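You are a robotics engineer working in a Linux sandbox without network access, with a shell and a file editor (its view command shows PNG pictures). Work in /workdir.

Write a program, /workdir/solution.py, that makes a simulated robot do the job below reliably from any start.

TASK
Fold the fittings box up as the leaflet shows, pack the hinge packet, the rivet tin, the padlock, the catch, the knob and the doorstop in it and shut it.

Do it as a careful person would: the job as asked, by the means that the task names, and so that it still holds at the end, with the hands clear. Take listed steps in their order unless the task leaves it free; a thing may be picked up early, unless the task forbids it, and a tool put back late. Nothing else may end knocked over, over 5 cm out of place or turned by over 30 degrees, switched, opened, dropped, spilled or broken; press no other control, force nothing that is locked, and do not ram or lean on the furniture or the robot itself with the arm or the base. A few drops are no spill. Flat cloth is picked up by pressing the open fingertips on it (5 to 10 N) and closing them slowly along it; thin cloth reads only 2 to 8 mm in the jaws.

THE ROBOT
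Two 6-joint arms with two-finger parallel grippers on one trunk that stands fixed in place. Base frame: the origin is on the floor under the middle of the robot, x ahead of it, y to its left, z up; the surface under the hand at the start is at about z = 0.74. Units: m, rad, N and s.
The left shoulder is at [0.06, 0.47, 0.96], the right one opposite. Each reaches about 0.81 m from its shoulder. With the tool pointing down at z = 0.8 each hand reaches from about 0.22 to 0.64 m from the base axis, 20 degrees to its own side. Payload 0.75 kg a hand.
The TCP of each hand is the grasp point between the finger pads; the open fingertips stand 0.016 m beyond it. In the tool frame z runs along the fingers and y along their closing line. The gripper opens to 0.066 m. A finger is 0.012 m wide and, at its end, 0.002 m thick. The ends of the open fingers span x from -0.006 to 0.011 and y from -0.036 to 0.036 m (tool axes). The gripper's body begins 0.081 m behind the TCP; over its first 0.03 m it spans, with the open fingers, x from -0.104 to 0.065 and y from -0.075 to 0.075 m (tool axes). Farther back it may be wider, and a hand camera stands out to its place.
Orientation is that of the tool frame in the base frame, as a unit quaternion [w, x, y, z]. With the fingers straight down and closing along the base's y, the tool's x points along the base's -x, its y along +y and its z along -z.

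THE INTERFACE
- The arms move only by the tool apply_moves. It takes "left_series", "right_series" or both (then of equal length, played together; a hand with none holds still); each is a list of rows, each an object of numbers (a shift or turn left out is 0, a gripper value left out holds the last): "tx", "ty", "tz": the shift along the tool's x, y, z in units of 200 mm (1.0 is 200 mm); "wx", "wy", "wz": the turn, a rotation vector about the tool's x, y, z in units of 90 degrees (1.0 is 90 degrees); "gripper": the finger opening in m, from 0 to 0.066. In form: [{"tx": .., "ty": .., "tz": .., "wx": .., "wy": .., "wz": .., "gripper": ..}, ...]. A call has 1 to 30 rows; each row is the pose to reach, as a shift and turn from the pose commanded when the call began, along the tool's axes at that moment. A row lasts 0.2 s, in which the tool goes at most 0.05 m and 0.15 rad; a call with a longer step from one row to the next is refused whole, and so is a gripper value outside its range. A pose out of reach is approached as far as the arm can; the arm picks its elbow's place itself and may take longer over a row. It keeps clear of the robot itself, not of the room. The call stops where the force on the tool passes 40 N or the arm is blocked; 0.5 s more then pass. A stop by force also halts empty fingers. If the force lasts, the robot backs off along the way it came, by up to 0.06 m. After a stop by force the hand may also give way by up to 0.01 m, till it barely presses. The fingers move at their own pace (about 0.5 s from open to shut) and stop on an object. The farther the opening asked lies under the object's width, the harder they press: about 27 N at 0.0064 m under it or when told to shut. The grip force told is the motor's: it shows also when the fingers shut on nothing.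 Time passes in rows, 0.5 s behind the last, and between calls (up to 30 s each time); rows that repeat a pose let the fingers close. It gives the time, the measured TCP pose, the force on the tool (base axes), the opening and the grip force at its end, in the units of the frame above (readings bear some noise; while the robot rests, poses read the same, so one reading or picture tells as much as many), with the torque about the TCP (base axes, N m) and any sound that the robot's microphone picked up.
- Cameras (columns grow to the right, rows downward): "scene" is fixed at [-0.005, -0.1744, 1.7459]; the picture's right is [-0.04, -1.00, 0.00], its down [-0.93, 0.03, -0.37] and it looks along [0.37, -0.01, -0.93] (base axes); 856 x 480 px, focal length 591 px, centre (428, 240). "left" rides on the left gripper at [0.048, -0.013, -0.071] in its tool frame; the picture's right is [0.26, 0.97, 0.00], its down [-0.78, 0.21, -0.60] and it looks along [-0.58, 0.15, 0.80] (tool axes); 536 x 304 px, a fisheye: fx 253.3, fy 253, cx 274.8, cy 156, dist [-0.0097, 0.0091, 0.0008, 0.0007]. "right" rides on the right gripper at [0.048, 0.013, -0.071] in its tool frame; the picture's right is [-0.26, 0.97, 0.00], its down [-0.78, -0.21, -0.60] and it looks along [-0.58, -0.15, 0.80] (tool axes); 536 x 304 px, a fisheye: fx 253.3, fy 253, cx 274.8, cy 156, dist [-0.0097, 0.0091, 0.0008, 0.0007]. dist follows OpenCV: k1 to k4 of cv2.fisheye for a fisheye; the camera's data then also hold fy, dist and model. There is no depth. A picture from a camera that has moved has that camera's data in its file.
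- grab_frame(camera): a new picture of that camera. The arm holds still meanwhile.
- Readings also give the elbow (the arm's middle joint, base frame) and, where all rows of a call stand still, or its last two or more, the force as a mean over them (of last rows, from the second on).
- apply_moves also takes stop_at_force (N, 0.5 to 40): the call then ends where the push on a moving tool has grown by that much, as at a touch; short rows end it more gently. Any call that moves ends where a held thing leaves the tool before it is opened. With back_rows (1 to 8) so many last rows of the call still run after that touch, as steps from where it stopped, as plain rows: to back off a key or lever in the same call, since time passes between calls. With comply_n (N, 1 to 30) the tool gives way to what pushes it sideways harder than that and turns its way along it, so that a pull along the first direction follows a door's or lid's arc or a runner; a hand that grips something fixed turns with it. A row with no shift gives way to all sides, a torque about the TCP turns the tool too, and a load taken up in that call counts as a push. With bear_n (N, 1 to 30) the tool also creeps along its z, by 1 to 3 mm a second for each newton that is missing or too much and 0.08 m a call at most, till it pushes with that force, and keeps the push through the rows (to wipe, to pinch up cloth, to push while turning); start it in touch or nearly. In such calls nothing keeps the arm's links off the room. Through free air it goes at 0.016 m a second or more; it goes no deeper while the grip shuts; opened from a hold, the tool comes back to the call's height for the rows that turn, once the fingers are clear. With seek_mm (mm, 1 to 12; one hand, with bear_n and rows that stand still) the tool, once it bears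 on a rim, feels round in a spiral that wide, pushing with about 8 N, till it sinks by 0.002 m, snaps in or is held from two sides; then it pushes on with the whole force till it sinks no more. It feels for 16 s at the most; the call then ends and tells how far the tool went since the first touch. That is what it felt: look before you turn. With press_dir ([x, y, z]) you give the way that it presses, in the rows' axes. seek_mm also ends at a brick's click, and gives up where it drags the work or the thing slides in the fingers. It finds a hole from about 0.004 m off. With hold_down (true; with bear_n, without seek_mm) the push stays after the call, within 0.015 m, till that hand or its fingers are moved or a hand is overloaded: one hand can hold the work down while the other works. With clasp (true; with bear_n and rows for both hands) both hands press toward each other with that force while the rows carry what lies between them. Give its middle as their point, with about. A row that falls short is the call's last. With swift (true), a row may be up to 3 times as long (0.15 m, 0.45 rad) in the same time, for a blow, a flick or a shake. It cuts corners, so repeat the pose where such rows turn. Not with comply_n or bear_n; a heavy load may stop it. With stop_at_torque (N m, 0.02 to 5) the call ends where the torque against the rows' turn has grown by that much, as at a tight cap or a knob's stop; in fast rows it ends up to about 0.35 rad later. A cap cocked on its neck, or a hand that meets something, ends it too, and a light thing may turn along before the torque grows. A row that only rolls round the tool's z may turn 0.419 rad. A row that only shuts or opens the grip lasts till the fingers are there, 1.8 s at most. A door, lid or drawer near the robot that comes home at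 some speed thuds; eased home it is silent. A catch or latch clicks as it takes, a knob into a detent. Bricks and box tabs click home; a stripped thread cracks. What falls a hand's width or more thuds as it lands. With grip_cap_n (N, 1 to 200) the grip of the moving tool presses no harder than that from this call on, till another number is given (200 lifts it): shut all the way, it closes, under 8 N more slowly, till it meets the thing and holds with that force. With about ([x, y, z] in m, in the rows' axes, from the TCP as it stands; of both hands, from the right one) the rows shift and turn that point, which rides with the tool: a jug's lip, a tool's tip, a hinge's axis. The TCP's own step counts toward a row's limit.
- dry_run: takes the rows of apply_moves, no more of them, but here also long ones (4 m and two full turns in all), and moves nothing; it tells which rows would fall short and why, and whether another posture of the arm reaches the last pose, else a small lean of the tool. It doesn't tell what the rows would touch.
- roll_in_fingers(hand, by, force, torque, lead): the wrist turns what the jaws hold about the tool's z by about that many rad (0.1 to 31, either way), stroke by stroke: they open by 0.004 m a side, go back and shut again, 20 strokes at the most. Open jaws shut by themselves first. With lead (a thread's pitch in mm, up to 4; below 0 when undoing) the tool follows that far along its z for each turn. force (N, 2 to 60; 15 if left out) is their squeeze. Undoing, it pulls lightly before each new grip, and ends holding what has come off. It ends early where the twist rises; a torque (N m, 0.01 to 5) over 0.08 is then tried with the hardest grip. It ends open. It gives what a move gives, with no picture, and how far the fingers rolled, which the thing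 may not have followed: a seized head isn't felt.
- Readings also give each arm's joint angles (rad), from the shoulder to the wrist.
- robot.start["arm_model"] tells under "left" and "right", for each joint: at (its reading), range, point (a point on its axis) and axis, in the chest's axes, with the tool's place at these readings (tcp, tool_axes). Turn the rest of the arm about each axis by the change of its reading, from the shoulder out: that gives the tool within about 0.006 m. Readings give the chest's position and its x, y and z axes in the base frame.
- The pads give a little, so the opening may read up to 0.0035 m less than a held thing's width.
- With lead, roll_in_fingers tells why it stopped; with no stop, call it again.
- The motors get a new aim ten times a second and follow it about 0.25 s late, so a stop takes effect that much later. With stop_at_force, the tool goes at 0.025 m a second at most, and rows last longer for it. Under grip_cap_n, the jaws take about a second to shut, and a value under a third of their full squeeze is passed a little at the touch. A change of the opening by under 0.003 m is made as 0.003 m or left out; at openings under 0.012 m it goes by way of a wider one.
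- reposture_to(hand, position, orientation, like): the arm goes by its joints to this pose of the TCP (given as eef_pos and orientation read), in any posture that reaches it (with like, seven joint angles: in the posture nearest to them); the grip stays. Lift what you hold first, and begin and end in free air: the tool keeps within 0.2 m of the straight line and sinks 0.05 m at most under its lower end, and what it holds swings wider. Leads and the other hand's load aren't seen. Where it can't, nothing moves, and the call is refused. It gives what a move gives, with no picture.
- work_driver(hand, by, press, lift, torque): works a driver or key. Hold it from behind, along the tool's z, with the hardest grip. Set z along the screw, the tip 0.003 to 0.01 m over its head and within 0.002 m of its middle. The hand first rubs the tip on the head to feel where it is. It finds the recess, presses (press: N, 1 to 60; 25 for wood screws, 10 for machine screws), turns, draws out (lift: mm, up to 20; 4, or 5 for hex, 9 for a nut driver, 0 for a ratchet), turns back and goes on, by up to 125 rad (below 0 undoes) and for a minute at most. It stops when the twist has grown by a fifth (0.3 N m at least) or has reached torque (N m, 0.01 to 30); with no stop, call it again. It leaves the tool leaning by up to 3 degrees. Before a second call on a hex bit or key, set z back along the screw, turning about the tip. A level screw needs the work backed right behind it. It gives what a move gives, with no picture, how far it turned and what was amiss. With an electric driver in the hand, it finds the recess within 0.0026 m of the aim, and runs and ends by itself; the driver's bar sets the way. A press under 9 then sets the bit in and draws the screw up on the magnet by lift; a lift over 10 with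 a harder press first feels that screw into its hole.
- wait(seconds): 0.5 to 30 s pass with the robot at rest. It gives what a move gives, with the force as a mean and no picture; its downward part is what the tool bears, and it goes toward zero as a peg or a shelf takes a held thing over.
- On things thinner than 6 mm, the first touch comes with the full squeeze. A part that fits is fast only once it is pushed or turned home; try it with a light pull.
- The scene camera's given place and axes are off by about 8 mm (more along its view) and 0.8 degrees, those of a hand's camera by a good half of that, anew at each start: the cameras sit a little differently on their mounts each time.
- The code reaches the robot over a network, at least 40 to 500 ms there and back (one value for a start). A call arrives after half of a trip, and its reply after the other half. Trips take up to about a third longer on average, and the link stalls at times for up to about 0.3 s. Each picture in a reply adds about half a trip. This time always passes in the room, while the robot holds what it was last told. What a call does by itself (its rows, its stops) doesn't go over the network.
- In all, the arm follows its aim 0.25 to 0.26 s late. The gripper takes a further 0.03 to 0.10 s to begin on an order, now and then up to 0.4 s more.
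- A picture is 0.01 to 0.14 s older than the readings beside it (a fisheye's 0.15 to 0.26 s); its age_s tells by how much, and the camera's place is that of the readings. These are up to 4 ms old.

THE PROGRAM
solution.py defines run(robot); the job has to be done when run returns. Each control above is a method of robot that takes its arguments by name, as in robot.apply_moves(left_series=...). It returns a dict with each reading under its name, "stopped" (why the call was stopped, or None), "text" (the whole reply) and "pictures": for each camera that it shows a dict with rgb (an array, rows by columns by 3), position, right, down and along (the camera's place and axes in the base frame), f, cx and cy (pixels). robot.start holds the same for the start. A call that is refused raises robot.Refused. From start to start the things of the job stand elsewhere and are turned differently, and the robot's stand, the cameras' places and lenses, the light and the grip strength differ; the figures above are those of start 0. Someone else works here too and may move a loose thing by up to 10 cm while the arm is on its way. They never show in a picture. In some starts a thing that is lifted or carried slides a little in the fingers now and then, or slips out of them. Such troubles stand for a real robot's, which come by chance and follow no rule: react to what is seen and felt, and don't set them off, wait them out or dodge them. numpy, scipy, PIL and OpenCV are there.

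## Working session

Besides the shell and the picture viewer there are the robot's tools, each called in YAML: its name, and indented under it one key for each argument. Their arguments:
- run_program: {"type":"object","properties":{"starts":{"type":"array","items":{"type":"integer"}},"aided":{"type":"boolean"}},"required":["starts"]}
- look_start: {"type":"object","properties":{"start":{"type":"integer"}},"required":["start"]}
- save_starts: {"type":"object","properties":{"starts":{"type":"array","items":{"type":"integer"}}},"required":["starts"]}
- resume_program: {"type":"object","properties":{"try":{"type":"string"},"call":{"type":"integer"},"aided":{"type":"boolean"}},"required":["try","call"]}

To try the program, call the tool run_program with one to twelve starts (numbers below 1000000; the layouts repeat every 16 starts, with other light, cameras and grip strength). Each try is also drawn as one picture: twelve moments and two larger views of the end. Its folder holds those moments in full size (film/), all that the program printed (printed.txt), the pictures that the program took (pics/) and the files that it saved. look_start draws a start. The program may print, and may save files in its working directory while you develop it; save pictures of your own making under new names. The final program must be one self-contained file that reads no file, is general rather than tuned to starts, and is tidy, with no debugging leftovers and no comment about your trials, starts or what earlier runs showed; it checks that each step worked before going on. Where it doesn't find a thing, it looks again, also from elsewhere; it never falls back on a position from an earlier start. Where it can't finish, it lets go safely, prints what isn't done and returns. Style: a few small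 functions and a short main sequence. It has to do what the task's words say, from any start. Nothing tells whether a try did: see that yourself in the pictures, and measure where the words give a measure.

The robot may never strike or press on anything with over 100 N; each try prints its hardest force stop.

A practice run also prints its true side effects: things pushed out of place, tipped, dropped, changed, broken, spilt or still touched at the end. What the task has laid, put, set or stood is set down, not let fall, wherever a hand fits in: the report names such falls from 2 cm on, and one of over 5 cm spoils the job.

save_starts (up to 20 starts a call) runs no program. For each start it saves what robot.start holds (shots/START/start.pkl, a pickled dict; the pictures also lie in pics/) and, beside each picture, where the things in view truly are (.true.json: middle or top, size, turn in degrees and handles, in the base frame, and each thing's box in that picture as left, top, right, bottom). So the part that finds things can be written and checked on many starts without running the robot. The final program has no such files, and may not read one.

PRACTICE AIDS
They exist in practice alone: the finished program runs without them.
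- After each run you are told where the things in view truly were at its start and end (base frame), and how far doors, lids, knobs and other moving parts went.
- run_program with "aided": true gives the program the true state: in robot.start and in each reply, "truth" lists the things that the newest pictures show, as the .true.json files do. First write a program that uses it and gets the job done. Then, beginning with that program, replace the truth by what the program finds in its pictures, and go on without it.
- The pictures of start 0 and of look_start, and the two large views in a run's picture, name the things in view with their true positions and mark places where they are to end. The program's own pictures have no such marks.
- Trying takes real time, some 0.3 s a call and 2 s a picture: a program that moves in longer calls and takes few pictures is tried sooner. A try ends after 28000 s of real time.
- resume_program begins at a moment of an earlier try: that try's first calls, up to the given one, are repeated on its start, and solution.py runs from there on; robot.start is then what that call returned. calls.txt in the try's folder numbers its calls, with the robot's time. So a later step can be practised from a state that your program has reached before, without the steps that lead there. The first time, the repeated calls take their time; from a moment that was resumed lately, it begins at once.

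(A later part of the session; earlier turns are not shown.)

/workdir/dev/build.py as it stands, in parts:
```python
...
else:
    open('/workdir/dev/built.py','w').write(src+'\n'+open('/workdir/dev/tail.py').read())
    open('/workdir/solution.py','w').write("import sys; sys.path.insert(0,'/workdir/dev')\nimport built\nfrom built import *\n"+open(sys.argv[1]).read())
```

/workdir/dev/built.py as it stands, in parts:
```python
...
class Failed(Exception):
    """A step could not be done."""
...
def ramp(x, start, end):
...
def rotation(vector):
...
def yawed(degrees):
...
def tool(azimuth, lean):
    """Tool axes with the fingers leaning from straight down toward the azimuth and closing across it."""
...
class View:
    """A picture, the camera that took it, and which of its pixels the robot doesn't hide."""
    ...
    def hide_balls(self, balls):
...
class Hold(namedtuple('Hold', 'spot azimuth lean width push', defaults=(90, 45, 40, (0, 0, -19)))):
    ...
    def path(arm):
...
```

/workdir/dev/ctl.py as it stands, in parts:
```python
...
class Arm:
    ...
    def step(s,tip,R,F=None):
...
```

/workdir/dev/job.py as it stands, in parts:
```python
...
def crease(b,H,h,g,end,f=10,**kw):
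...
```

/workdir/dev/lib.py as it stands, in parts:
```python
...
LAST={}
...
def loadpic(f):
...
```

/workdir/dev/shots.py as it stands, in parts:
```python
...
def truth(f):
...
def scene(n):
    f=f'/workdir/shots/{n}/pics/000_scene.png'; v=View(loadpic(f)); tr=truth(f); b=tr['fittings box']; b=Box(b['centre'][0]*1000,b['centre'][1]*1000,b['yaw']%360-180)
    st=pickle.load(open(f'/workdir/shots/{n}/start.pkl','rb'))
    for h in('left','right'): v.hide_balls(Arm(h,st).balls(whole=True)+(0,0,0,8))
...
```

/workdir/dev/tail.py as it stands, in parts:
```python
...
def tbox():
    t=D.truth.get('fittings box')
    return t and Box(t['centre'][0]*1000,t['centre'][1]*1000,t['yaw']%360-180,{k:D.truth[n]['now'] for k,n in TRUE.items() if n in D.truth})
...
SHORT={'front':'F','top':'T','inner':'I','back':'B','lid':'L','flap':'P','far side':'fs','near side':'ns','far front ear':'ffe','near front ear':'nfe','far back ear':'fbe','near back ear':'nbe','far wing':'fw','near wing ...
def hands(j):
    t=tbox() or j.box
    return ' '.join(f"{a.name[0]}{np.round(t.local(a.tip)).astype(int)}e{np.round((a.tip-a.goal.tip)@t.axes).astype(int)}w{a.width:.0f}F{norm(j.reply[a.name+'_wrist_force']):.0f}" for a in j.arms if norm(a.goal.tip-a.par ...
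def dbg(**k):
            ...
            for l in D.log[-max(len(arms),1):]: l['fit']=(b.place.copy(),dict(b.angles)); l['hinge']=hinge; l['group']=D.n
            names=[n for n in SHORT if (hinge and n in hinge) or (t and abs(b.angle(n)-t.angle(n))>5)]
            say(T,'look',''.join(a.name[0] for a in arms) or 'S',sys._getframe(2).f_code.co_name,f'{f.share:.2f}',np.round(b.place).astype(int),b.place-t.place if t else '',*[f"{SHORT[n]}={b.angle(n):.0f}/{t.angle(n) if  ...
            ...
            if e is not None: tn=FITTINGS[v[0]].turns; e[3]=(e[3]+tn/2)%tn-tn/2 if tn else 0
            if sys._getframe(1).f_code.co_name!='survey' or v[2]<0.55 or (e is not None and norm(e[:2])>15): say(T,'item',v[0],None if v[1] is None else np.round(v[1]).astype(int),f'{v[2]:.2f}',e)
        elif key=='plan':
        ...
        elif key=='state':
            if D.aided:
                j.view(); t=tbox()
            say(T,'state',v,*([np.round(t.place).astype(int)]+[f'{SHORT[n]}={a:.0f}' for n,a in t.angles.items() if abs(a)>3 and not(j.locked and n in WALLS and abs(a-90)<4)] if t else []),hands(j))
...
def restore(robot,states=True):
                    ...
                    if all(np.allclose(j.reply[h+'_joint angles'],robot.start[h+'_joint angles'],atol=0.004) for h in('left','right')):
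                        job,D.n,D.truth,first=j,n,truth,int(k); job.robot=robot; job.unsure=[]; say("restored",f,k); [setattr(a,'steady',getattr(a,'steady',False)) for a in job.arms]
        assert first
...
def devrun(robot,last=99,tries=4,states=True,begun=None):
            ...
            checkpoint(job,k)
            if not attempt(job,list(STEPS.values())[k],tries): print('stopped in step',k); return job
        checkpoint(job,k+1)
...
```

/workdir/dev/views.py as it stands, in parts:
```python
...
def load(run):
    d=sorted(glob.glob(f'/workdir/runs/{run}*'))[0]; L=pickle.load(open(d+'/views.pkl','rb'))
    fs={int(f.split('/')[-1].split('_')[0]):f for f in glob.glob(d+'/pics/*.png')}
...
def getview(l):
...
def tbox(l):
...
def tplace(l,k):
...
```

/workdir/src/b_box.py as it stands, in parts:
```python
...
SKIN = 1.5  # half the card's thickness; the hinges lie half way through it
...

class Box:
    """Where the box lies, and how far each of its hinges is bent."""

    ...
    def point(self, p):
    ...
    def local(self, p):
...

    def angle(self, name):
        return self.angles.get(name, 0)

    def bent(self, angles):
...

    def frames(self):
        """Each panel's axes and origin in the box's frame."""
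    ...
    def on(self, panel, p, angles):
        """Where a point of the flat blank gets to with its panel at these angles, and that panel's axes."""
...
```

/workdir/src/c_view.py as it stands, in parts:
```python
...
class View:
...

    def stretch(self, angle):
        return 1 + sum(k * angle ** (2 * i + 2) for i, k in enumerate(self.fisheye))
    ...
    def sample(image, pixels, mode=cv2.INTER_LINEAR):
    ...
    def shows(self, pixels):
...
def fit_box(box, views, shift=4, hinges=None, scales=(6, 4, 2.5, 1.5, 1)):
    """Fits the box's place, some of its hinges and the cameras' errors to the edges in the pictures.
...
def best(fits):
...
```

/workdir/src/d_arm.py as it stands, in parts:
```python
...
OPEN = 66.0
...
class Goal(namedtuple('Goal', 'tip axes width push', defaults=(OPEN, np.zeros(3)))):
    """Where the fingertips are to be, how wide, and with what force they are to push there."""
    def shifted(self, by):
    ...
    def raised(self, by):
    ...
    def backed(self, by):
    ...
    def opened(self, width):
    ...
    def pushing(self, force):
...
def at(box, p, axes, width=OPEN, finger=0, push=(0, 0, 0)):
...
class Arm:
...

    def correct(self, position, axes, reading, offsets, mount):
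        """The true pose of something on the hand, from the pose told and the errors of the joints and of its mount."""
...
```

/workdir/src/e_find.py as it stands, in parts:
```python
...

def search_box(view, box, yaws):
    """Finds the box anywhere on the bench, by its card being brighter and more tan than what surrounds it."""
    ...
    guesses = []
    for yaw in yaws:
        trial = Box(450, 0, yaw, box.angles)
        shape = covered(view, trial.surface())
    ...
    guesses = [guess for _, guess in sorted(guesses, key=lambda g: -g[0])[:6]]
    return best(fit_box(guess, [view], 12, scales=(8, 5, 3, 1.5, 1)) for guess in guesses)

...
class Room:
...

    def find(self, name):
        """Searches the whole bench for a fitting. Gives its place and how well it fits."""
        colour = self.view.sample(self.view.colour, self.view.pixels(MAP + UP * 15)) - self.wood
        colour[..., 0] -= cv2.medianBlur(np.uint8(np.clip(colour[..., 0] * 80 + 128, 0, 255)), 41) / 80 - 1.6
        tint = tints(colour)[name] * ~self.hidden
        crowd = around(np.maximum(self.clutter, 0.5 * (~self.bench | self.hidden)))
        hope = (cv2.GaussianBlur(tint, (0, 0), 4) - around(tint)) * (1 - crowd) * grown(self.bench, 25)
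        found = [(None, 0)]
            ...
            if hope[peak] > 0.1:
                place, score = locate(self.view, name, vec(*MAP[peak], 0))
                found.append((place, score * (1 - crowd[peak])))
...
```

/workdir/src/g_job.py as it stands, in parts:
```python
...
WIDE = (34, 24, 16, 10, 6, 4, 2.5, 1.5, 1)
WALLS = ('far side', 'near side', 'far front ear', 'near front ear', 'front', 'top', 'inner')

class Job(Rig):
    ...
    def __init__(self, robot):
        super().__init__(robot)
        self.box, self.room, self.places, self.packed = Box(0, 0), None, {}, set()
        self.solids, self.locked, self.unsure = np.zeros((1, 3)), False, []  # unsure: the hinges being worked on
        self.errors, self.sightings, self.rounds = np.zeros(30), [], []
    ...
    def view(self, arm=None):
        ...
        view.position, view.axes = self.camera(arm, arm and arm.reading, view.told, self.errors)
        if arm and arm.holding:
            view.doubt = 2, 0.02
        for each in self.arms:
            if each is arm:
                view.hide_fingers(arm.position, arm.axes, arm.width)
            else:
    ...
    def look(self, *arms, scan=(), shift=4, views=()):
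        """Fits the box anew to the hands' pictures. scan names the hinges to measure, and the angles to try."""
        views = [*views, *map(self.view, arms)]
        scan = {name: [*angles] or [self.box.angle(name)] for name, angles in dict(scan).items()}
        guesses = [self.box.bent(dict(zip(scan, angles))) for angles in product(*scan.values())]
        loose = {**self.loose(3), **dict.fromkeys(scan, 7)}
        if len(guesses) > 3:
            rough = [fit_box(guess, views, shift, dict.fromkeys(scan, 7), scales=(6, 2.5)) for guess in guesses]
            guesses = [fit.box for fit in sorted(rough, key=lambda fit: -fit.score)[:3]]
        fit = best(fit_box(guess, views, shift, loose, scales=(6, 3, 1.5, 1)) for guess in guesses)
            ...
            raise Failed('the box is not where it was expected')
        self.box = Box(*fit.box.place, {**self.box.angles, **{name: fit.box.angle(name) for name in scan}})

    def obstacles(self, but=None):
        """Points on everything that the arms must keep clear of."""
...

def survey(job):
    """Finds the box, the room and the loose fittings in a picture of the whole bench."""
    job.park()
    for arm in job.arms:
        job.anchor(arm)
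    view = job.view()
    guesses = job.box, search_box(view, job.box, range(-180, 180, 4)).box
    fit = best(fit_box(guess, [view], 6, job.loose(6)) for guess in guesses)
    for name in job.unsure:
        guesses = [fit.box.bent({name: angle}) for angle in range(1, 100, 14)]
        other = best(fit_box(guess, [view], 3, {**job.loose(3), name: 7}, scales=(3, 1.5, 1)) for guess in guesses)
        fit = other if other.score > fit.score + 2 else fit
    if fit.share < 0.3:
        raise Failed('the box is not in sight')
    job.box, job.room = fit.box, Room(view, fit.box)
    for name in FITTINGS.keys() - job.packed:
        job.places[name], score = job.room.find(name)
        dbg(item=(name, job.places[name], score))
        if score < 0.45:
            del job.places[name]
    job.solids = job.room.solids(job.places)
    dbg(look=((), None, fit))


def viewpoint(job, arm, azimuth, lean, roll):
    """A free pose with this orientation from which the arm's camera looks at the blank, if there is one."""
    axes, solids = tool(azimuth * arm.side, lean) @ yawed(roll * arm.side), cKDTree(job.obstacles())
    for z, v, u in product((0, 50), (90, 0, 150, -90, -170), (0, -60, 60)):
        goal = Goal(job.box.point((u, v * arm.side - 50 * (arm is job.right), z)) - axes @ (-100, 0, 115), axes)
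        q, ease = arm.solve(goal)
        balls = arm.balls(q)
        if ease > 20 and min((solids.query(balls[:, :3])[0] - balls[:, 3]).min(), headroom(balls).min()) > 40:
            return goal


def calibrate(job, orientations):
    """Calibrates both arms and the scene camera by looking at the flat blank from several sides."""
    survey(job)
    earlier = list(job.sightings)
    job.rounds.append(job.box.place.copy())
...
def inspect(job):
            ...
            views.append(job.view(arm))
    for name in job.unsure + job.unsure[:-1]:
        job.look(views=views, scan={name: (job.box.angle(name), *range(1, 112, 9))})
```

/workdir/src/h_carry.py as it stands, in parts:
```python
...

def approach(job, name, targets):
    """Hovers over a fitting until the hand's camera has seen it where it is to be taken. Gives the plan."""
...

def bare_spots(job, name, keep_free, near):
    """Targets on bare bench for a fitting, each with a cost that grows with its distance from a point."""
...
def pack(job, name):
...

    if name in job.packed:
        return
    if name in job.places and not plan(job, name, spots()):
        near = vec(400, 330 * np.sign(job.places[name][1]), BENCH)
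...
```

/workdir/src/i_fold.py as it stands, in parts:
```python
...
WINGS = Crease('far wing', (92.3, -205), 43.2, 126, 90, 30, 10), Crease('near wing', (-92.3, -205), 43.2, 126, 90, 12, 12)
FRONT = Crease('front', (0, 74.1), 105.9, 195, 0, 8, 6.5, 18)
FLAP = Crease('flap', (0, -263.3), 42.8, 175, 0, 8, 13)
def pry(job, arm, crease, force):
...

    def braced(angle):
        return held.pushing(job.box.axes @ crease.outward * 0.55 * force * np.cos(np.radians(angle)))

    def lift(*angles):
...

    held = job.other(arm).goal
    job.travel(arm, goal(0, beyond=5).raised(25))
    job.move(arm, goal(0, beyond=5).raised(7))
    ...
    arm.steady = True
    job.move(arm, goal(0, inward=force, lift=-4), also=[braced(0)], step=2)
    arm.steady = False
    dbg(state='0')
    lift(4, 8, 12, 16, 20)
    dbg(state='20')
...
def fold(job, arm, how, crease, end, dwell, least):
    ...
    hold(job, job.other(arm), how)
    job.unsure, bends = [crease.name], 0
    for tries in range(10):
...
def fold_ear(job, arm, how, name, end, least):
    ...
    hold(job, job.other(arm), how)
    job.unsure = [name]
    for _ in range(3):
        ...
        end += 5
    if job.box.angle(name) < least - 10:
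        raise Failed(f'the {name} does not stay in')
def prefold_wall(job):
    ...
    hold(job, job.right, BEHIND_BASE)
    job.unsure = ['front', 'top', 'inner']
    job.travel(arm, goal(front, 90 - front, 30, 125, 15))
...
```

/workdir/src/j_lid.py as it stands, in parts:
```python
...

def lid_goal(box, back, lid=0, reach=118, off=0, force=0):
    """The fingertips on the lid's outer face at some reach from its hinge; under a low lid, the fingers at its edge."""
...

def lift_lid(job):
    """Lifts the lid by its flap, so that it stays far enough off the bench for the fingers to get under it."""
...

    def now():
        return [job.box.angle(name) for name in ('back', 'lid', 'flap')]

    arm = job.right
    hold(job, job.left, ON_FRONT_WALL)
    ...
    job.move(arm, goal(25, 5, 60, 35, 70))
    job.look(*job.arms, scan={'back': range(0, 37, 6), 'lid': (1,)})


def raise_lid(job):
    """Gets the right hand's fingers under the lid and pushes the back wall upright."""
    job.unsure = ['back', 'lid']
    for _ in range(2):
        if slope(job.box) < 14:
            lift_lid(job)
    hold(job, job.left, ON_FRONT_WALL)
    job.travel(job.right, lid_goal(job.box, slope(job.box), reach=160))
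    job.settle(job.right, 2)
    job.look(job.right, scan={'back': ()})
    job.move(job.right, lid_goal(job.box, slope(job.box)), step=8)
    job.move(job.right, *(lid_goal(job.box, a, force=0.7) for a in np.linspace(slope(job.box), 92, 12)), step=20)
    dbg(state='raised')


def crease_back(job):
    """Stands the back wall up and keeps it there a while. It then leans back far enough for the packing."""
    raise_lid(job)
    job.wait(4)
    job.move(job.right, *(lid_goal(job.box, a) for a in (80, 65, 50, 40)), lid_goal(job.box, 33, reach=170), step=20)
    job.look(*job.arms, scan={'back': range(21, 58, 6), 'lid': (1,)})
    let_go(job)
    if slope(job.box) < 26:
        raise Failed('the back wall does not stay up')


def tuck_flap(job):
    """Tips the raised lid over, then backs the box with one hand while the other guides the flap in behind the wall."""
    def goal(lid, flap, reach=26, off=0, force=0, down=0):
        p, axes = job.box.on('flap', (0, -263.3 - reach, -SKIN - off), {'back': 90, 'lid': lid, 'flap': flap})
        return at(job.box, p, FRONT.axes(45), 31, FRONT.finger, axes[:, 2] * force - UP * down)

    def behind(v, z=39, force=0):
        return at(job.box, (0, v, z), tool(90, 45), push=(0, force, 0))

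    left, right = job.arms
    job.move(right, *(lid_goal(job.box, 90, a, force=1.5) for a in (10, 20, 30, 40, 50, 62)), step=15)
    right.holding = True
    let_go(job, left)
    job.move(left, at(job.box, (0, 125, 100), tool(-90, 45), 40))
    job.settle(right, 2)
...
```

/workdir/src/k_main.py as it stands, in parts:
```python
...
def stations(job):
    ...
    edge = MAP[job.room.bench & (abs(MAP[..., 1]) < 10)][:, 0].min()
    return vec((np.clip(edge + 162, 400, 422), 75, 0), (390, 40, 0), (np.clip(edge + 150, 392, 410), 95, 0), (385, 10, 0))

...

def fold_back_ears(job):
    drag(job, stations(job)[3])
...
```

```bash
cd /workdir && cp -r src /workdir/dev/src_080 && python3 - <<'EOF'
import re
def sub(f,a,b,n=1):
    s=open(f).read(); assert s.count(a)>=1,(f,a); assert n==0 or s.count(a)==n,(f,a,s.count(a)); open(f,'w').write(s.replace(a,b))
B,C,D,E,F,G,H,I,J,K=['src/'+x for x in 'b_box.py c_view.py d_arm.py e_find.py f_rig.py g_job.py h_carry.py i_fold.py j_lid.py k_main.py'.split()]
# box: hinge groups
sub(B,'''    def angle(self, name):
        return self.angles.get(name, 0)
''','''    def angle(self, name):
        return self.angles.get(name, 0) if isinstance(name, str) else [*map(self.angle, name)]
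''')
sub(B,'''    def frames(self):''','''    def variants(self, scan):
        """The box at each combination of the angles to try for some hinges."""
        options = [[*angles] or [self.angle(key)] for key, angles in scan.items()]
        return [self.bent(dict(zip(hinges_of(scan), np.r_[angles]))) for angles in product(*options)]

    def holds(self, p):
        return (abs(self.local(p)[:2]) < (92, 68)).all()

    def frames(self):''')
sub(B,'''class Box:
''','''def hinges_of(scan):
    """The hinges that a scan names. Those that move together share one key."""
    return [str(name) for key in scan for name in np.atleast_1d(key)]


class Box:
''')
# view
sub(C,'''    def stretch(self, angle):''','''    def adjust(self, error):
        self.position, self.axes = self.position + error[:3], self.axes @ rotation(error[3:])

    def stretch(self, angle):''')
# search
sub(E,'def search_box(view, box, yaws):','def search_box(view, box, hinges):')
sub(E,'    for yaw in yaws:\n','    for yaw in range(-180, 180, 4):\n')
sub(E,'fit_box(guess, [view], 12, scales=(8, 5, 3, 1.5, 1))','fit_box(guess, [view], 12, hinges, (8, 5, 3, 1.5, 1))')
sub(E,'''    def find(self, name):
        """Searches the whole bench for a fitting. Gives its place and how well it fits."""
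        colour = self.view.sample(self.view.colour, self.view.pixels(MAP + UP * 15)) - self.wood
        colour[..., 0] -= cv2.medianBlur(np.uint8(np.clip(colour[..., 0] * 80 + 128, 0, 255)), 41) / 80 - 1.6
        tint = tints(colour)[name] * ~self.hidden
        crowd = around(np.maximum(self.clutter, 0.5 * (~self.bench | self.hidden)))
''','''    def find(self, name, view):
        """Searches a view of the bench for a fitting. Gives its place and how well it fits."""
        pixels = view.pixels(MAP + UP * 15)
        colour, hidden = view.sample(view.colour, pixels), ~view.shows(pixels) | covered(view, self.boards)
        colour -= self.wood if view is self.view else np.median(colour[self.bare & ~hidden], 0)
        colour[..., 0] -= cv2.medianBlur(np.uint8(np.clip(colour[..., 0] * 80 + 128, 0, 255)), 41) / 80 - 1.6
        tint = tints(colour)[name] * ~hidden
        crowd = around(np.maximum(self.clutter, 0.5 * (~self.bench | self.hidden)))
''')
sub(E,'place, score = locate(self.view, name, vec(*MAP[peak], 0))','place, score = locate(view, name, vec(*MAP[peak], 0))')
# arm
sub(D,'''    def correct(self, position''','''    def rebase(self):
        """Makes the measured pose the goal but keeps up the push, so that no error of place adds to it."""
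        self.goal, self.bias = Goal(self.tip, self.axes, *self.goal[2:]), np.zeros(6)
        return self.goal

    def correct(self, position''')
# job
sub(G,'''self.solids, self.locked, self.unsure = np.zeros((1, 3)), False, []  # unsure: the hinges being worked on''',
'''self.solids, self.locked = np.zeros((1, 3)), False
        self.unsure = {}  # the hinges being worked on, and the angles that a mishap may leave them at''')
sub(G,'''        if arm and arm.holding:
            view.doubt = 2, 0.02
''','''        if arm and arm.holding:
            view.doubt = 2, 0.02
        elif not self.sightings:
            view.doubt = 8, 0.014
''')
sub(G,'''        views = [*views, *map(self.view, arms)]
        scan = {name: [*angles] or [self.box.angle(name)] for name, angles in dict(scan).items()}
        guesses = [self.box.bent(dict(zip(scan, angles))) for angles in product(*scan.values())]
        loose = {**self.loose(3), **dict.fromkeys(scan, 7)}
        if len(guesses) > 3:
            rough = [fit_box(guess, views, shift, dict.fromkeys(scan, 7), scales=(6, 2.5)) for guess in guesses]
''','''        views = [*views, *map(self.view, arms)]
        guesses, free = self.box.variants(dict(scan)), dict.fromkeys(hinges_of(scan), 7)
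        loose = {**self.loose(3), **free}
        if len(guesses) > 3:
            rough = [fit_box(guess, views, shift, free, scales=(6, 2.5)) for guess in guesses]
''')
sub(G,'{name: fit.box.angle(name) for name in scan}','{name: fit.box.angle(name) for name in free}')
s=open(G).read()
i=s.index('def survey(job):')
s=s[:i]+'''def survey(job):
    """Finds the box, the room and the loose fittings in a picture of the whole bench."""
    job.park()
    for arm in job.arms:
        job.anchor(arm)
    view, loose = job.view(), job.loose(6)
    fit = best([search_box(view, job.box, loose), fit_box(job.box, [view], 6, loose)])
    for key, angles in job.unsure.items():
        free = dict.fromkeys(hinges_of([key]), 7)
        other = best(fit_box(guess, [view], 3, free, (4, 2, 1)) for guess in fit.box.variants({key: angles}))
        fit = best([fit, fit_box(other.box, [view], 6, loose)])
    if fit.share < 0.3:
        raise Failed('the box is not in sight')
    view.adjust(fit.cameras[0])
    job.box, job.room = fit.box, Room(view, fit.box)
    for name in FITTINGS.keys() - job.packed:
        place, score = job.room.find(name, view)
        dbg(item=(name, place, score))
        if score > 0.45:
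            job.places[name] = place
        elif name in job.places and not (job.locked and job.box.holds(job.places[name][:3])):
            del job.places[name]
    job.solids = job.room.solids(job.places)
    dbg(look=((), None, fit))


def viewpoint(job, arm, azimuth, lean, roll, target=None):
    """A free pose with this orientation from which the arm's camera looks at the box or a target, if there is one."""
    axes, solids = tool(azimuth * arm.side, lean) @ yawed(roll * arm.side), cKDTree(job.obstacles())
    for z, v, u in product((0, 50), (90, 0, 150, -90, -170), (0, -60, 60)):
        aim = job.box.point((u, v * arm.side - 50 * (arm is job.right), z)) if target is None else target + (u, 0, z)
        goal = Goal(aim - axes @ (-100, 0, 115), axes)
        q, ease = arm.solve(goal)
        balls = arm.balls(q)
        if ease > 20 and min((solids.query(balls[:, :3])[0] - balls[:, 3]).min(), headroom(balls).min()) > 40:
            return goal


'''+s[s.index('def calibrate(job, orientations):'):]
s=s.replace('''    for name in job.unsure + job.unsure[:-1]:
        job.look(views=views, scan={name: (job.box.angle(name), *range(1, 112, 9))})''','''    for key in [*job.unsure, *[*job.unsure][:-1]]:
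        job.look(views=views, scan={key: [job.box.angle(key), *job.unsure[key]]})''')
open(G,'w').write(s)
# carrying
s=open(H).read()
i,j=s.index('def approach(job'),s.index('def bare_spots(')
s=s[:i]+'''def search(job, name):
    """Looks for a fitting anew: with the scene camera, and then with the hands' cameras."""
    survey(job)
    for y, arm in product((300, 480, 130), job.arms):
        if name not in job.places and (goal := viewpoint(job, arm, 0, 0, 0, vec(430, y * arm.side, BENCH + 40))):
            job.travel(arm, goal)
            place, score = job.room.find(name, job.view(arm))
            dbg(item=(name, place, score))
            if score > 0.45:
                job.places[name] = place
                job.solids = job.room.solids(job.places)


def approach(job, name, targets):
    """Hovers over a fitting until the hand's camera has seen it where it is to be taken. Gives the plan."""
    for _ in range(5):
        if name not in job.places:
            search(job, name)
        if name not in job.places:
            break
        if not (chosen := plan(job, name, targets)):
            raise Failed(f'the {name} is out of reach')
        arm, expected = chosen.arm, job.places[name]
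        job.travel(arm, chosen.take.backed(45))
        job.settle(arm)
        view = job.room.crop(job.view(arm), placed(footprint(name), expected))
        job.places[name], score = locate(view, name, expected)
        change = job.places[name] - expected
        dbg(item=(name, job.places[name], score))
        if score < 0.5:
            del job.places[name]
        elif norm(change[:2]) < 6 and abs(np.sin(np.radians(change[3]))) < 0.12:
            return chosen._replace(take=chosen.take.shifted(change[:3]))
    raise Failed(f'the {name} was not found')


def check_grip(arm, name):
    if not 10 < arm.width < FITTINGS[name].width + 7:
        raise Failed(f'the {name} is not in the fingers')


def set_down(job, arm, name, put):
    """Lifts the gripped fitting, takes it over a place, lowers it there and lets go of it."""
    arm.goal = arm.goal.opened(0)
    job.move(arm, arm.goal.raised(40), step=15)
    check_grip(arm, name)
    job.travel(arm, put.raised(65).opened(0))
    job.settle(arm, 2)
    check_grip(arm, name)
    job.move(arm, put.raised(8).opened(0), step=15)
    job.settle(arm, 2)
    job.move(arm, put.raised(-1).opened(0), step=4)
    check_grip(arm, name)
    arm.cargo = arm.cargo[:0]
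    job.grip(arm, max(arm.width + 9, put.width))
    job.move(arm, arm.goal.raised(25), arm.goal.raised(65), step=15)


def carry(job, name, targets):
    """Picks a fitting up and sets it down on one of some targets. If that goes wrong, it puts it back."""
    arm, take, put, place = approach(job, name, targets)
    job.move(arm, take.backed(20), take, step=12)
    job.settle(arm)
    job.grip(arm, 0, 6)
    dbg(held=(name, arm.width))
    check_grip(arm, name)
    body = placed(FITTINGS[name].shape * 0.75, job.places.pop(name))
    arm.cargo = np.c_[(body - arm.position) @ arm.axes, np.full(len(body), 8)]
    try:
        set_down(job, arm, name, put)
    except Failed:
        if len(arm.cargo) and arm.width > 10:
            set_down(job, arm, name, take)
        raise
    finally:
        arm.cargo = arm.cargo[:0]
        job.places[name] = vec(*arm.tip[:2], *place[2:])
    job.places[name] = place


'''+s[j:]
s=s.replace('''    if name in job.packed:
        return
    if name in job.places and not plan''','''    if name in job.places and job.box.holds(job.places[name][:3]):
        return job.packed.add(name)
    if name in job.places and not plan''')
open(H,'w').write(s)
# folding
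sub(I,'''    held = job.other(arm).goal
    job.travel(arm, goal(0, beyond=5).raised(25))''','''    held = job.other(arm).rebase()
    job.travel(arm, goal(0, beyond=5).raised(25))''')
sub(I,'''    def braced(angle):
        return held.pushing(job.box.axes @ crease.outward * 0.55 * force * np.cos(np.radians(angle)))
''','''    def braced(angle, share=1):
        return held.pushing(job.box.axes @ crease.outward * 0.55 * share * force * np.cos(np.radians(angle)))
''')
sub(I,'''    job.move(arm, goal(0, inward=force, lift=-4), also=[braced(0)], step=2)
    arm.steady = False
''','''    for share in (0.5, 0.8, 1):
        job.move(arm, goal(0, inward=share * force, lift=-4), also=[braced(0, share)], step=2)
        dbg(state=f'lean{share}')
        if share < 1:  # where the finger has got to tells best where the edge is
            job.box.place[:2] += (arm.tip - arm.goal.tip)[:2]
            held = held._replace(tip=job.other(arm).tip)
    arm.steady = False
''')
sub(I,"    dbg(state='0')\n","")
sub(I,"FRONT = Crease('front', (0, 74.1), 105.9, 195, 0, 8, 6.5, 18)","FRONT = Crease('front', (0, 74.1), 105.9, 195, 0, 8, 8, 18)")
sub(I,"job.unsure, bends = [crease.name], 0","job.unsure, bends = {crease.name: ANY_ANGLE}, 0")
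sub(I,"job.unsure = [name]","job.unsure = {name: ANY_ANGLE}")
sub(I,"job.unsure = ['front', 'top', 'inner']","job.unsure = dict.fromkeys(('front', 'top', 'inner'), ANY_ANGLE)",2)
sub(I,"if job.box.angle(name) < least - 10:","if job.box.angle(name) < least - 2:")
sub(G,"WALLS = (","ANY_ANGLE = range(1, 112, 9)\nWALLS = (")
# the lid
s=open(J).read()
s=s.replace('''def lid_goal(''','''LID = 'back', 'lid', 'flap'
LID_POSES = [*product(range(1, 92, 9), range(1, 60, 9), [62]), *((87, a, 175 - a) for a in (74, 81, 88, 95))]


def lid_goal(''',1)
s=s.replace('''def lift_lid(job):''','''def turned_over(box):
    """How far the lid has turned from lying flat on the bench: 180 when the box is shut."""
    return box.angle('back') + box.angle('lid')


def lift_lid(job):''')
s=s.replace('''    def now():
        return [job.box.angle(name) for name in ('back', 'lid', 'flap')]

''','').replace('now()','job.box.angle(LID)')
s=s.replace('''    job.look(*job.arms, scan={'back': range(0, 37, 6), 'lid': (1,)})
''','''    job.look(*job.arms, scan={'back': range(1, 38, 6), 'lid': (1, 8, 15, 22)})
    if job.box.angle('back') < 8:
        job.box.angles.update(dict.fromkeys(BACK_EARS, 83))
        raise Failed('the back wall is caught under an ear')
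''')
i=s.index('def raise_lid(job):')
s=s[:i]+'''def raise_lid(job):
    """Gets the right hand's fingers under the lid and pushes the back wall upright."""
    job.unsure = {LID: LID_POSES}
    for _ in range(2):
        if job.box.angle('back') < 15:
            lift_lid(job)
    hold(job, job.left, ON_FRONT_WALL)
    job.travel(job.right, lid_goal(job.box, slope(job.box), reach=160, off=10))
    job.settle(job.right, 2)
    job.move(job.right, lid_goal(job.box, slope(job.box), off=10), step=8)
    job.move(job.right, *(lid_goal(job.box, a, force=0.7) for a in np.linspace(slope(job.box), 92, 12)), step=20)
    dbg(state='raised')


def crease_back(job):
    """Stands the back wall up and keeps it there a while. It then leans back far enough for the packing."""
    raise_lid(job)
    job.wait(4)
    job.move(job.right, *(lid_goal(job.box, a) for a in (80, 65, 50, 40)), lid_goal(job.box, 33, reach=170), step=20)
    job.look(*job.arms, scan={'back': range(3, 58, 6), 'lid': (1, 10, 20)})
    let_go(job)
    if job.box.angle('back') < 26:
        raise Failed('the back wall does not stay up')


def tip_lid(job):
    """Tips the raised lid over the box until the flap hangs over the front wall, and leaves the right hand on it."""
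    def tip(*angles):
        job.move(job.right, *(lid_goal(job.box, 90, a, force=1.5) for a in angles), step=15)

    tip(10, 20, 30, 38, 46)
    job.right.holding = True
    let_go(job, job.left)
    job.move(job.left, at(job.box, (0, 125, 100), tool(-90, 45), 40))
    tip(54, 63)
    job.settle(job.right, 2)
    job.look(job.left, scan={LID: [(*pair, flap) for pair in ((90, 58), (90, 63), (84, 68)) for flap in (45, 62)]})
    if abs(turned_over(job.box) - 152) > 10:
        raise Failed('the lid has not tipped over')


def tuck_flap(job):
    """Backs the box with one hand while the other guides the flap in behind the front wall."""
    def goal(angles, reach=26, off=0, force=0, down=0):
        p, axes = job.box.on('flap', (0, -263.3 - reach, -SKIN - off), dict(zip(LID, angles)))
        return at(job.box, p, FRONT.axes(45), 31, FRONT.finger, axes[:, 2] * force - UP * down)

    def behind(v, z=39, force=0):
        return at(job.box, (0, v, z), tool(90, 45), push=(0, force, 0))

    (left, right), now = job.arms, vec(*job.box.angle(LID))
    job.travel(left, goal(now, 50, 35))
    job.move(left, goal(now, off=12))
    job.settle(left, 2)
    job.move(left, goal(now + (0, 2, 3), force=1), step=5)
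    dbg(state='touched')
    job.move(right, lid_goal(job.box, *now[:2], off=15), behind(-100, 70), behind(-95))
    job.move(right, behind(-82, force=2), step=5)
    job.settle(right, 2)
    dbg(state='backed')
    job.move(left, *(goal((90, 64, a), force=1 + 3 * ramp(a, 60, 100)) for a in np.linspace(now[2] + 10, 118, 5)), step=8)
    dbg(state='118')
    job.move(left, goal((90, 70, 118), force=4, down=1.5), goal((90, 78, 116), force=4, down=1.5), step=6)
    dbg(state='78')
    job.move(left, at(job.box, (0, 75, 60), FRONT.axes(45), 31, FRONT.finger), step=5)
    job.move(left, at(job.box, (0, 120, 110), FRONT.axes(45), 31), also=[behind(-82)], step=10)
    job.look(left, scan={LID: [pose for pose in LID_POSES if pose[0] > 60 and pose[1] > 30]})
    if turned_over(job.box) < 155:
        raise Failed('the flap has not gone in')


def press_lid(job):
    """Presses the lid home near its front edge."""
    def goal(z, force=0):
        return at(job.box, (0, 52, z), FRONT.axes(20), 0, push=(0, 0, -force))

    job.travel(job.left, goal(110))
    job.move(job.left, goal(54, 4), goal(54, 12), step=8)
    job.wait(6)
    dbg(state='home')
    job.move(job.left, goal(110), step=10)
    job.box.angles.update(zip(LID, (88, 94, 85)))
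'''
open(J,'w').write(s)
sub(G,"WALLS = (","BACK_EARS = 'near back ear', 'far back ear'\nWALLS = (")
s=open(K).read()
s=s.replace("(385, 10, 0))","(385, 5, 0))")
i=s.index('def fold_back_ears(job):')
s=s[:i]+'''def fold_back(job):
    drag(job, stations(job)[3])
    for name in BACK_EARS if job.box.angle('back') < 15 else ():
        fold_ear(job, job.right, ON_FRONT_WALL, name, 152, 86)
    crease_back(job)


def pack_all(job):
    survey(job)
    for name in FITTINGS:
        pack(job, name)


def shut(job):
    if turned_over(job.box) < 155:
        raise_lid(job)
        tip_lid(job)
        tuck_flap(job)
    press_lid(job)
    review(job)
    if turned_over(job.box) < 175:
        raise Failed('the lid does not stay shut')


STEPS = {'finding the box': get_ready, 'making room': make_room, 'the side walls': fold_sides,
         'the front ears': fold_front_ears, 'the front wall': fold_front, 'locking the front wall': lock_front,
         'the wings and the flap': fold_lid_panels, 'the back ears and the back wall': fold_back,
         'packing': pack_all, 'shutting the lid': shut}


def withdraw(job):
    """Lets go of the box and takes both hands out of the way."""
    for arm in job.arms:
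        arm.holding = None
        arm.rest()
        if arm.tip[2] < BENCH + 120:
            job.grip(arm, min(arm.width + 15, OPEN), grip_cap_n=200)
            job.move(arm, arm.goal.backed(40), arm.goal.backed(40).raised(30), step=15)
    job.park()


def review(job):
    """Lets go and looks at everything anew."""
    withdraw(job)
    survey(job)
    if job.unsure:
        inspect(job)


def attempt(job, step, recover=review, tries=6):
    """Does a step, and after a failure recovers and tries again. Tells whether it worked."""
    for k in range(tries):
        try:
            if k:
                recover(job)
            step(job)
            job.unsure = {}
            return True
        except (Failed, ValueError, cv2.error) as trouble:
            print('Trouble:', trouble)
            dbg(failed=trouble)
    return False


def run(robot):
    job, left = Job(robot), list(STEPS)
    while left and attempt(job, STEPS[left[0]]):
        left.pop(0)
    attempt(job, withdraw, withdraw)
    print('Not done: ' + ', '.join(left) if left else 'The box is folded, packed and shut.')
'''
open(K,'w').write(s)
T='dev/tail.py'
sub(T,"attempt(job,list(STEPS.values())[k],tries)","attempt(job,list(STEPS.values())[k],review,tries)")
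sub(T,"job.unsure=[]","job.unsure={}")
sub(T,"F{norm(j.reply[a.name+'_wrist_force']):.0f}","F{np.round(j.reply[a.name+'_wrist_force']).astype(int)}")
sub(T,"names=[n for n in SHORT if (hinge and n in hinge)","hinge=hinge and hinges_of(hinge); names=[n for n in SHORT if (hinge and n in hinge)")
sub(T,"            if D.aided:\n","            if D.aided and not v.startswith('lean') and v!='20':\n")
EOF
cd dev && python3 -c "
from views import *
import time
for run in ['080_start14','080_start0','080_start6']:
    L=load(run); l=L[0]; v=getview(l); v.doubt=8,0.014; t=tbox(l); t0=time.time()
    f=search_box(v,Box(0,0),{}); print(t.place,f.box.place,f.share,f.score,f.cameras[0],time.time()-t0)
print(Box(0,0).variants({})[0].angles, [b.angles for b in Box(0,0,0,{'lid':3}).variants({LID:(), 'top':range(1,9,5)})])
"
```

```text
[395. 195.  -4.] [389.31 188.54  -3.4 ] 0.623398277679514 293.15054996893207 [-4.14  0.65 11.65  0.01  0.   -0.  ] 1.16957426071167
[ 391. -166.  -21.] [ 397.7  -168.92  -21.26] 0.6033159875024438 239.8208179089703 [ 1.02  2.85  9.31 -0.01  0.01 -0.01] 1.127532720565796
[ 421. -152.  -30.] [ 400.47 -152.72  -29.68] 0.6006660687574837 204.12323057581594 [ -2.43  -2.12 -15.52   0.    -0.01   0.  ] 1.1159663200378418Traceback (most recent call last):
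  File "<string>", line 7, in <module>
    print(Box(0,0).variants({})[0].angles, [b.angles for b in Box(0,0,0,{'lid':3}).variants({LID:(), 'top':range(1,9,5)})])
          ~~~~~~~~~~~~~~~~~^^^^
  File "<string>", line 164, in variants
    res = self.concatenate(tuple(objs), axis=axis)
ValueError: need at least one array to concatenate
```

```bash
cd /workdir && python3 - <<'EOF'
def sub(f,a,b,n=1):
    s=open(f).read(); assert s.count(a)==n,(f,a,s.count(a)); open(f,'w').write(s.replace(a,b))
sub('src/b_box.py','np.r_[angles]','np.hstack([[], *angles])')
sub('src/j_lid.py',"        job.box.angles.update(dict.fromkeys(BACK_EARS, 83))\n","")
sub('src/g_job.py',"BACK_EARS = 'near back ear', 'far back ear'\n","")
sub('src/k_main.py','''    for name in BACK_EARS if job.box.angle('back') < 15 else ():
        fold_ear(job, job.right, ON_FRONT_WALL, name, 152, 86)
''','''    if job.box.angle('back') < 15:
        caught = job.box.angle('lid') > 6  # the lid has bent instead of the back wall
        for name in ('near back ear', 'far back ear'):
            fold_ear(job, job.right, ON_FRONT_WALL, name, 152 + 6 * caught, 86 + 4 * caught)
''')
EOF
cd dev && cat > t1.py <<'EOF'
from views import *
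import time
print(Box(0,0).variants({})[0].angles, [b.angles for b in Box(0,0,0,{'lid':3}).variants({LID:(), 'top':range(1,9,5)})])
for run in ['080_start0','080_start2','080_start3','080_start6','080_start8']:
    L=load(run)
    l=[l for l in L if l['cam']=='scene' and l['caller']=='raise_lid'][1]
    v=getview(l); b=Box(*l['box'][0],{**l['box'][1],'back':90,'lid':0}); 
    b=fit_box(b,[v],6).box
    room=Room(v,b)
    print(run,l['n'])
    for name in FITTINGS:
        p,s=room.find(name,v); print('   ',name,None if p is None else np.round(b.local(p[:3])),round(s,2))
EOF
python3 t1.py
```

```text
{} [{'lid': np.float64(3.0), 'back': np.float64(0.0), 'flap': np.float64(0.0), 'top': np.float64(1.0)}, {'lid': np.float64(3.0), 'back': np.float64(0.0), 'flap': np.float64(0.0), 'top': np.float64(6.0)}]
080_start0 809
    hinge packet [-53. -18.   0.] 0.53
    rivet tin None 0
    padlock None 0
    catch [48.  7.  0.] 0.41
    knob [-56.  24.   0.] 0.88
    doorstop [-1. 18.  0.] 0.58
080_start2 755
    hinge packet [-63.  11.   0.] 0.14
    rivet tin [ 387. -593.    0.] 0.14
    padlock [ 75. 535.   0.] 0.14
    catch [52. 23.  0.] 0.74
    knob [-50.  34.   0.] 0.67
    doorstop [ 3. 43.  0.] 0.53
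080_start3 695
    hinge packet [-55. -26.   0.] 0.74
    rivet tin [ 48. -42.   0.] 0.33
    padlock [ -0. -40.   0.] 0.35
    catch [59. 17.  0.] 0.82
    knob [-48.  25.   0.] 0.6
    doorstop [ 1. 27.  0.] 0.64
080_start6 833
    hinge packet [-57. -20.   0.] 0.92
    rivet tin [ 49. -37.   0.] 0.72
    padlock [ -7. -31.   0.] 0.61
    catch [57. 20.  0.] 0.81
    knob [-57.  38.   0.] 0.76
    doorstop [-6. 32.  0.] 0.61
080_start8 732
    hinge packet [-53. -27.   0.] 0.7
    rivet tin [435. 283.   0.] 0.07
    padlock None 0
    catch [52. 13.  0.] 0.91
    knob [-52.  34.   0.] 0.75
    doorstop [-2. 31.  0.] 0.74
```

```bash
cd /workdir && python3 - <<'EOF'
def sub(f,a,b,n=1):
    s=open(f).read(); assert s.count(a)==n,(f,a,s.count(a)); open(f,'w').write(s.replace(a,b))
G='src/g_job.py'
sub(G,"self.box, self.room, self.places, self.packed = Box(0, 0), None, {}, set()","self.box, self.room, self.places = Box(0, 0), None, {}")
sub(G,'''    for name in FITTINGS.keys() - job.packed:
        place, score = job.room.find(name, view)
        dbg(item=(name, place, score))
        if score > 0.45:
            job.places[name] = place
        elif name in job.places and not (job.locked and job.box.holds(job.places[name][:3])):
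            del job.places[name]
''','''    job.places = {name: place for name, place in job.places.items() if job.packed(name)}
    for name in FITTINGS:
        place, score = job.room.find(name, view)
        dbg(item=(name, place, score))
        if score > (0.6 if job.packed(name) else 0.45):
            job.places[name] = place
''')
sub(G,'''    def obstacles(self, but=None):''','''    def packed(self, name):
        return self.locked and name in self.places and (abs(self.box.local(self.places[name][:3])) < (92, 68, 9)).all()

    def obstacles(self, but=None):''')
sub('src/b_box.py','''    def holds(self, p):
        return (abs(self.local(p)[:2]) < (92, 68)).all()

''','')
H='src/h_carry.py'
sub(H,'''    if name in job.places and job.box.holds(job.places[name][:3]):
        return job.packed.add(name)
''','')
sub(H,"    job.packed.add(name)\n","")
sub('src/k_main.py','''    for name in FITTINGS:
        pack(job, name)
''','''    for name in FITTINGS:
        if not job.packed(name):
            pack(job, name)
    survey(job)
    if not all(map(job.packed, FITTINGS)):
        raise Failed('a fitting is still outside the box')
''')
sub('dev/tail.py',"if sys._getframe(1).f_code.co_name!='survey' or v[2]<0.55 or","if sys._getframe(1).f_code.co_name!='survey' or (v[2]<0.55 and not j.packed(v[0])) or")
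sub('dev/tail.py',"(e is not None and norm(e[:2])>15)","(e is not None and norm(e[:2])>15 and v[2]>0.4 and j.sightings)")
EOF
cd dev && cat > t2.py <<'EOF'
from shots import *
for n in range(16):
    f=f'/workdir/shots/{n}/pics/000_scene.png'; v=View(loadpic(f)); tr=truth(f)
    st=pickle.load(open(f'/workdir/shots/{n}/start.pkl','rb'))
    for h in('left','right'): v.hide_balls(Arm(h,st).balls(whole=True)+(0,0,0,8))
    v.doubt=8,0.014; fit=search_box(v,Box(0,0),{}); v.adjust(fit.cameras[0]); room=Room(v,fit.box)
    b=tr['fittings box']; out=[]
    for name in FITTINGS:
        p,s=room.find(name,v); t=tr.get(name); c=np.array(t['centre'][:2])*1000 if t else vec(0,0)
        fs=[(sc,norm(pl[:2]-c)) for pl,sc in LAST['found']]
        out.append('%.2f/%.2f'%(max([sc for sc,d in fs if d<45]+[0]),max([sc for sc,d in fs if d>=45]+[0])))
    print(n,round(fit.share,2),np.round(fit.box.place[:2]-np.array(b['centre'][:2])*1000),*out)
EOF
python3 t2.py
```

```text
0 0.6 [ 7. -3.] 0.00/0.00 0.00/0.00 0.44/0.28 0.82/0.15 0.00/0.00 0.00/0.21
1 0.62 [ 2. -5.] 0.75/0.00 0.88/0.00 0.57/0.00 0.46/0.00 0.81/0.00 0.82/0.11
2 0.51 [-3.  8.] 0.00/0.00 0.00/0.00 0.00/0.16 0.00/0.00 0.00/0.19 0.00/0.42
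3 0.52 [-11.  13.] 0.00/0.22 0.00/0.00 0.59/0.29 0.79/0.16 0.00/0.26 0.00/0.32
4 0.51 [-7. 10.] 0.00/0.13 0.80/0.00 0.00/0.12 0.00/0.18 0.80/0.24 0.00/0.36
5 0.55 [-1.  3.] 0.00/0.17 0.49/0.00 0.00/0.23 0.88/0.27 0.80/0.38 0.82/0.30
6 0.59 [-26.  -2.] 0.59/0.00 0.59/0.00 0.00/0.27 0.00/0.18 0.00/0.42 0.85/0.38
7 0.12 [16. 40.] 0.00/0.00 0.00/0.00 0.64/0.00 0.00/0.30 0.00/0.00 0.00/0.00
8 0.42 [-2. -9.] 0.00/0.00 0.00/0.11 0.00/0.00 0.68/0.09 0.50/0.19 0.75/0.03
9 0.58 [3. 7.] 0.70/0.11 0.73/0.00 0.00/0.18 0.00/0.22 0.00/0.28 0.66/0.37
10 0.1 [-129.   34.] 0.61/0.00 0.68/0.00 0.61/0.00 0.00/0.11 0.00/0.00 0.00/0.00
11 0.59 [-4. -2.] 0.00/0.00 0.72/0.00 0.54/0.00 0.84/0.09 0.77/0.47 0.84/0.00
12 0.62 [-6. -7.] 0.54/0.00 0.86/0.00 0.71/0.00 0.00/0.58 0.00/0.00 0.00/0.10
13 0.61 [-18.   3.] 0.00/0.18 0.00/0.00 0.00/0.34 0.89/0.00 0.00/0.41 0.00/0.36
14 0.6 [-7. -4.] 0.00/0.00 0.00/0.04 0.61/0.00 0.00/0.40 0.00/0.00 0.00/0.46
15 0.63 [-12.  -5.] 0.77/0.00 0.80/0.00 0.70/0.00 0.00/0.00 0.00/0.00 0.00/0.23
```

```bash
cd /workdir/dev && cat > t3.py <<'EOF'
from views import *
import os
seen={}
for d in sorted(glob.glob('/workdir/runs/*_start*'),reverse=True):
    n=int(d.split('start')[1])
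    if n in seen or not os.path.exists(d+'/views.pkl'): continue
    try: L=load(os.path.basename(d)+'/')
    except Exception as e: continue
    if L and L[0]['cam']=='scene' and L[0]['n']<8 and 'fittings box' in L[0]['truth']: seen[n]=d,L[0]
for n,(d,l) in sorted(seen.items()):
    v=getview(l); v.doubt=8,0.014; fit=search_box(v,Box(0,0),{}); v.adjust(fit.cameras[0]); room=Room(v,fit.box); out=[]
    for name in FITTINGS:
        p,s=room.find(name,v); c=tplace(l,name); c=vec(0,0) if c is None else c[:2]
        fs=[(sc,norm(pl[:2]-c)) for pl,sc in LAST['found']]
        out.append('%.2f/%.2f'%(max([sc for sc,d in fs if d<45]+[0]),max([sc for sc,d in fs if d>=45]+[0])))
    print(d[-12:],round(fit.share,2),np.round(fit.box.place-tbox(l).place),*out)
EOF
python3 t3.py
```

```text
(no output)
```

```bash
cd /workdir/dev && sed -i "s#load(os.path.basename(d)+'/')#load(os.path.basename(d))#; s#except Exception as e: continue#except Exception as e: print(d,repr(e)[:80]); continue#" t3.py && sed -i "s#d=sorted(glob.glob(f'/workdir/runs/{run}\*'))\[0\]#d=sorted(glob.glob(f'/workdir/runs/{run}*'),key=len)[0]#" views.py && python3 t3.py; ls ../runs | tr '\n' ' '
```

```text
s/080_start0 0.6 [ 7. -3. -0.] 0.58/0.18 0.81/0.00 0.59/0.29 0.80/0.00 0.89/0.40 0.87/0.29
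s/080_start1 0.63 [ 1. -5.  0.] 0.73/0.18 0.88/0.00 0.60/0.24 0.77/0.02 0.83/0.31 0.84/0.25
s/080_start2 0.53 [ 1.  6. -1.] 0.79/0.17 0.93/0.00 0.75/0.16 0.77/0.48 0.72/0.34 0.72/0.26
s/080_start3 0.54 [-8. 12. -0.] 0.75/0.20 0.71/0.00 0.62/0.18 0.84/0.16 0.87/0.39 0.85/0.57
s/060_start4 0.56 [-6.  9.  0.] 0.76/0.21 0.79/0.00 0.58/0.17 0.88/0.50 0.82/0.39 0.77/0.47
s/075_start5 0.56 [1. 1. 0.] 0.71/0.24 0.68/0.00 0.51/0.22 0.86/0.15 0.81/0.37 0.80/0.35
s/080_start6 0.6 [-21.  -1.   0.] 0.64/0.15 0.59/0.00 0.57/0.20 0.80/0.12 0.75/0.40 0.83/0.37
s/059_start7 0.56 [21. 10. -0.] 0.69/0.17 0.86/0.00 0.68/0.19 0.86/0.20 0.73/0.37 0.84/0.36
s/080_start8 0.48 [ -1. -10.  -0.] 0.76/0.21 0.79/0.08 0.72/0.21 0.79/0.17 0.75/0.40 0.88/0.35
s/060_start9 0.59 [ 3.  6. -1.] 0.75/0.18 0.80/0.00 0.59/0.19 0.87/0.16 0.85/0.44 0.88/0.36
/060_start10 0.61 [-7. -4. -0.] 0.70/0.27 0.88/0.28 0.64/0.11 0.90/0.40 0.64/0.33 0.66/0.45
/075_start11 0.63 [-7. -3. -0.] 0.57/0.00 0.74/0.03 0.53/0.00 0.85/0.44 0.74/0.50 0.85/0.12
/080_start13 0.61 [-16.   2.   1.] 0.72/0.21 0.74/0.00 0.46/0.27 0.82/0.09 0.71/0.41 0.83/0.54
/080_start14 0.62 [-6. -6.  1.] 0.74/0.18 0.85/0.10 0.65/0.22 0.90/0.28 0.90/0.40 0.85/0.39
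002_start15 003_start15 004_start15 005_start5 006_start5 007_start5 008_start5 009_start3 010_start12 010_start25 010_start3 011_start3 012_start3 013_start3 014_start3 015_start3 016_start3 017_start3 018_start3 019_start3 020_start3 021_start3 022_start3 023_start3 024_start3 025_start3 026_start3 027_start3 028_start3 029_start3 030_start3 031_start3 032_start3 033_start3 034_start3 035_start3 036_start3 037_start3 038_start3 039_start3 040_start3 041_start3 042_start3 043_start3 044_start3 045_start3 046_start3 047_start3 048_start3 049_start3 050_start3 051_start3 052_start3 053_start3 054_start3 055_start3 056_start3 057_start3 058_start3 059_start0 059_start7 060_start1 060_start10 060_start2 060_start4 060_start6 060_start8 060_start9 061_start0 061_start3 062_start0 062_start3 062_start5 062_start8 063_start1 063_start3 063_start5 064_start0 064_start3 064_start5 064_start8 065_start5 066_start3 067_start3 068_start3 069_start3 070_start3 071_start3 072_start3 073_start3 074_start3 075_start0 075_start11 075_start5 075_start8 076_start0 077_start0 078_start0 078_start11 078_start5 079_start3 079_start8 080_start0 080_start1 080_start13 080_start14 080_start2 080_start3 080_start6 080_start8 
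```

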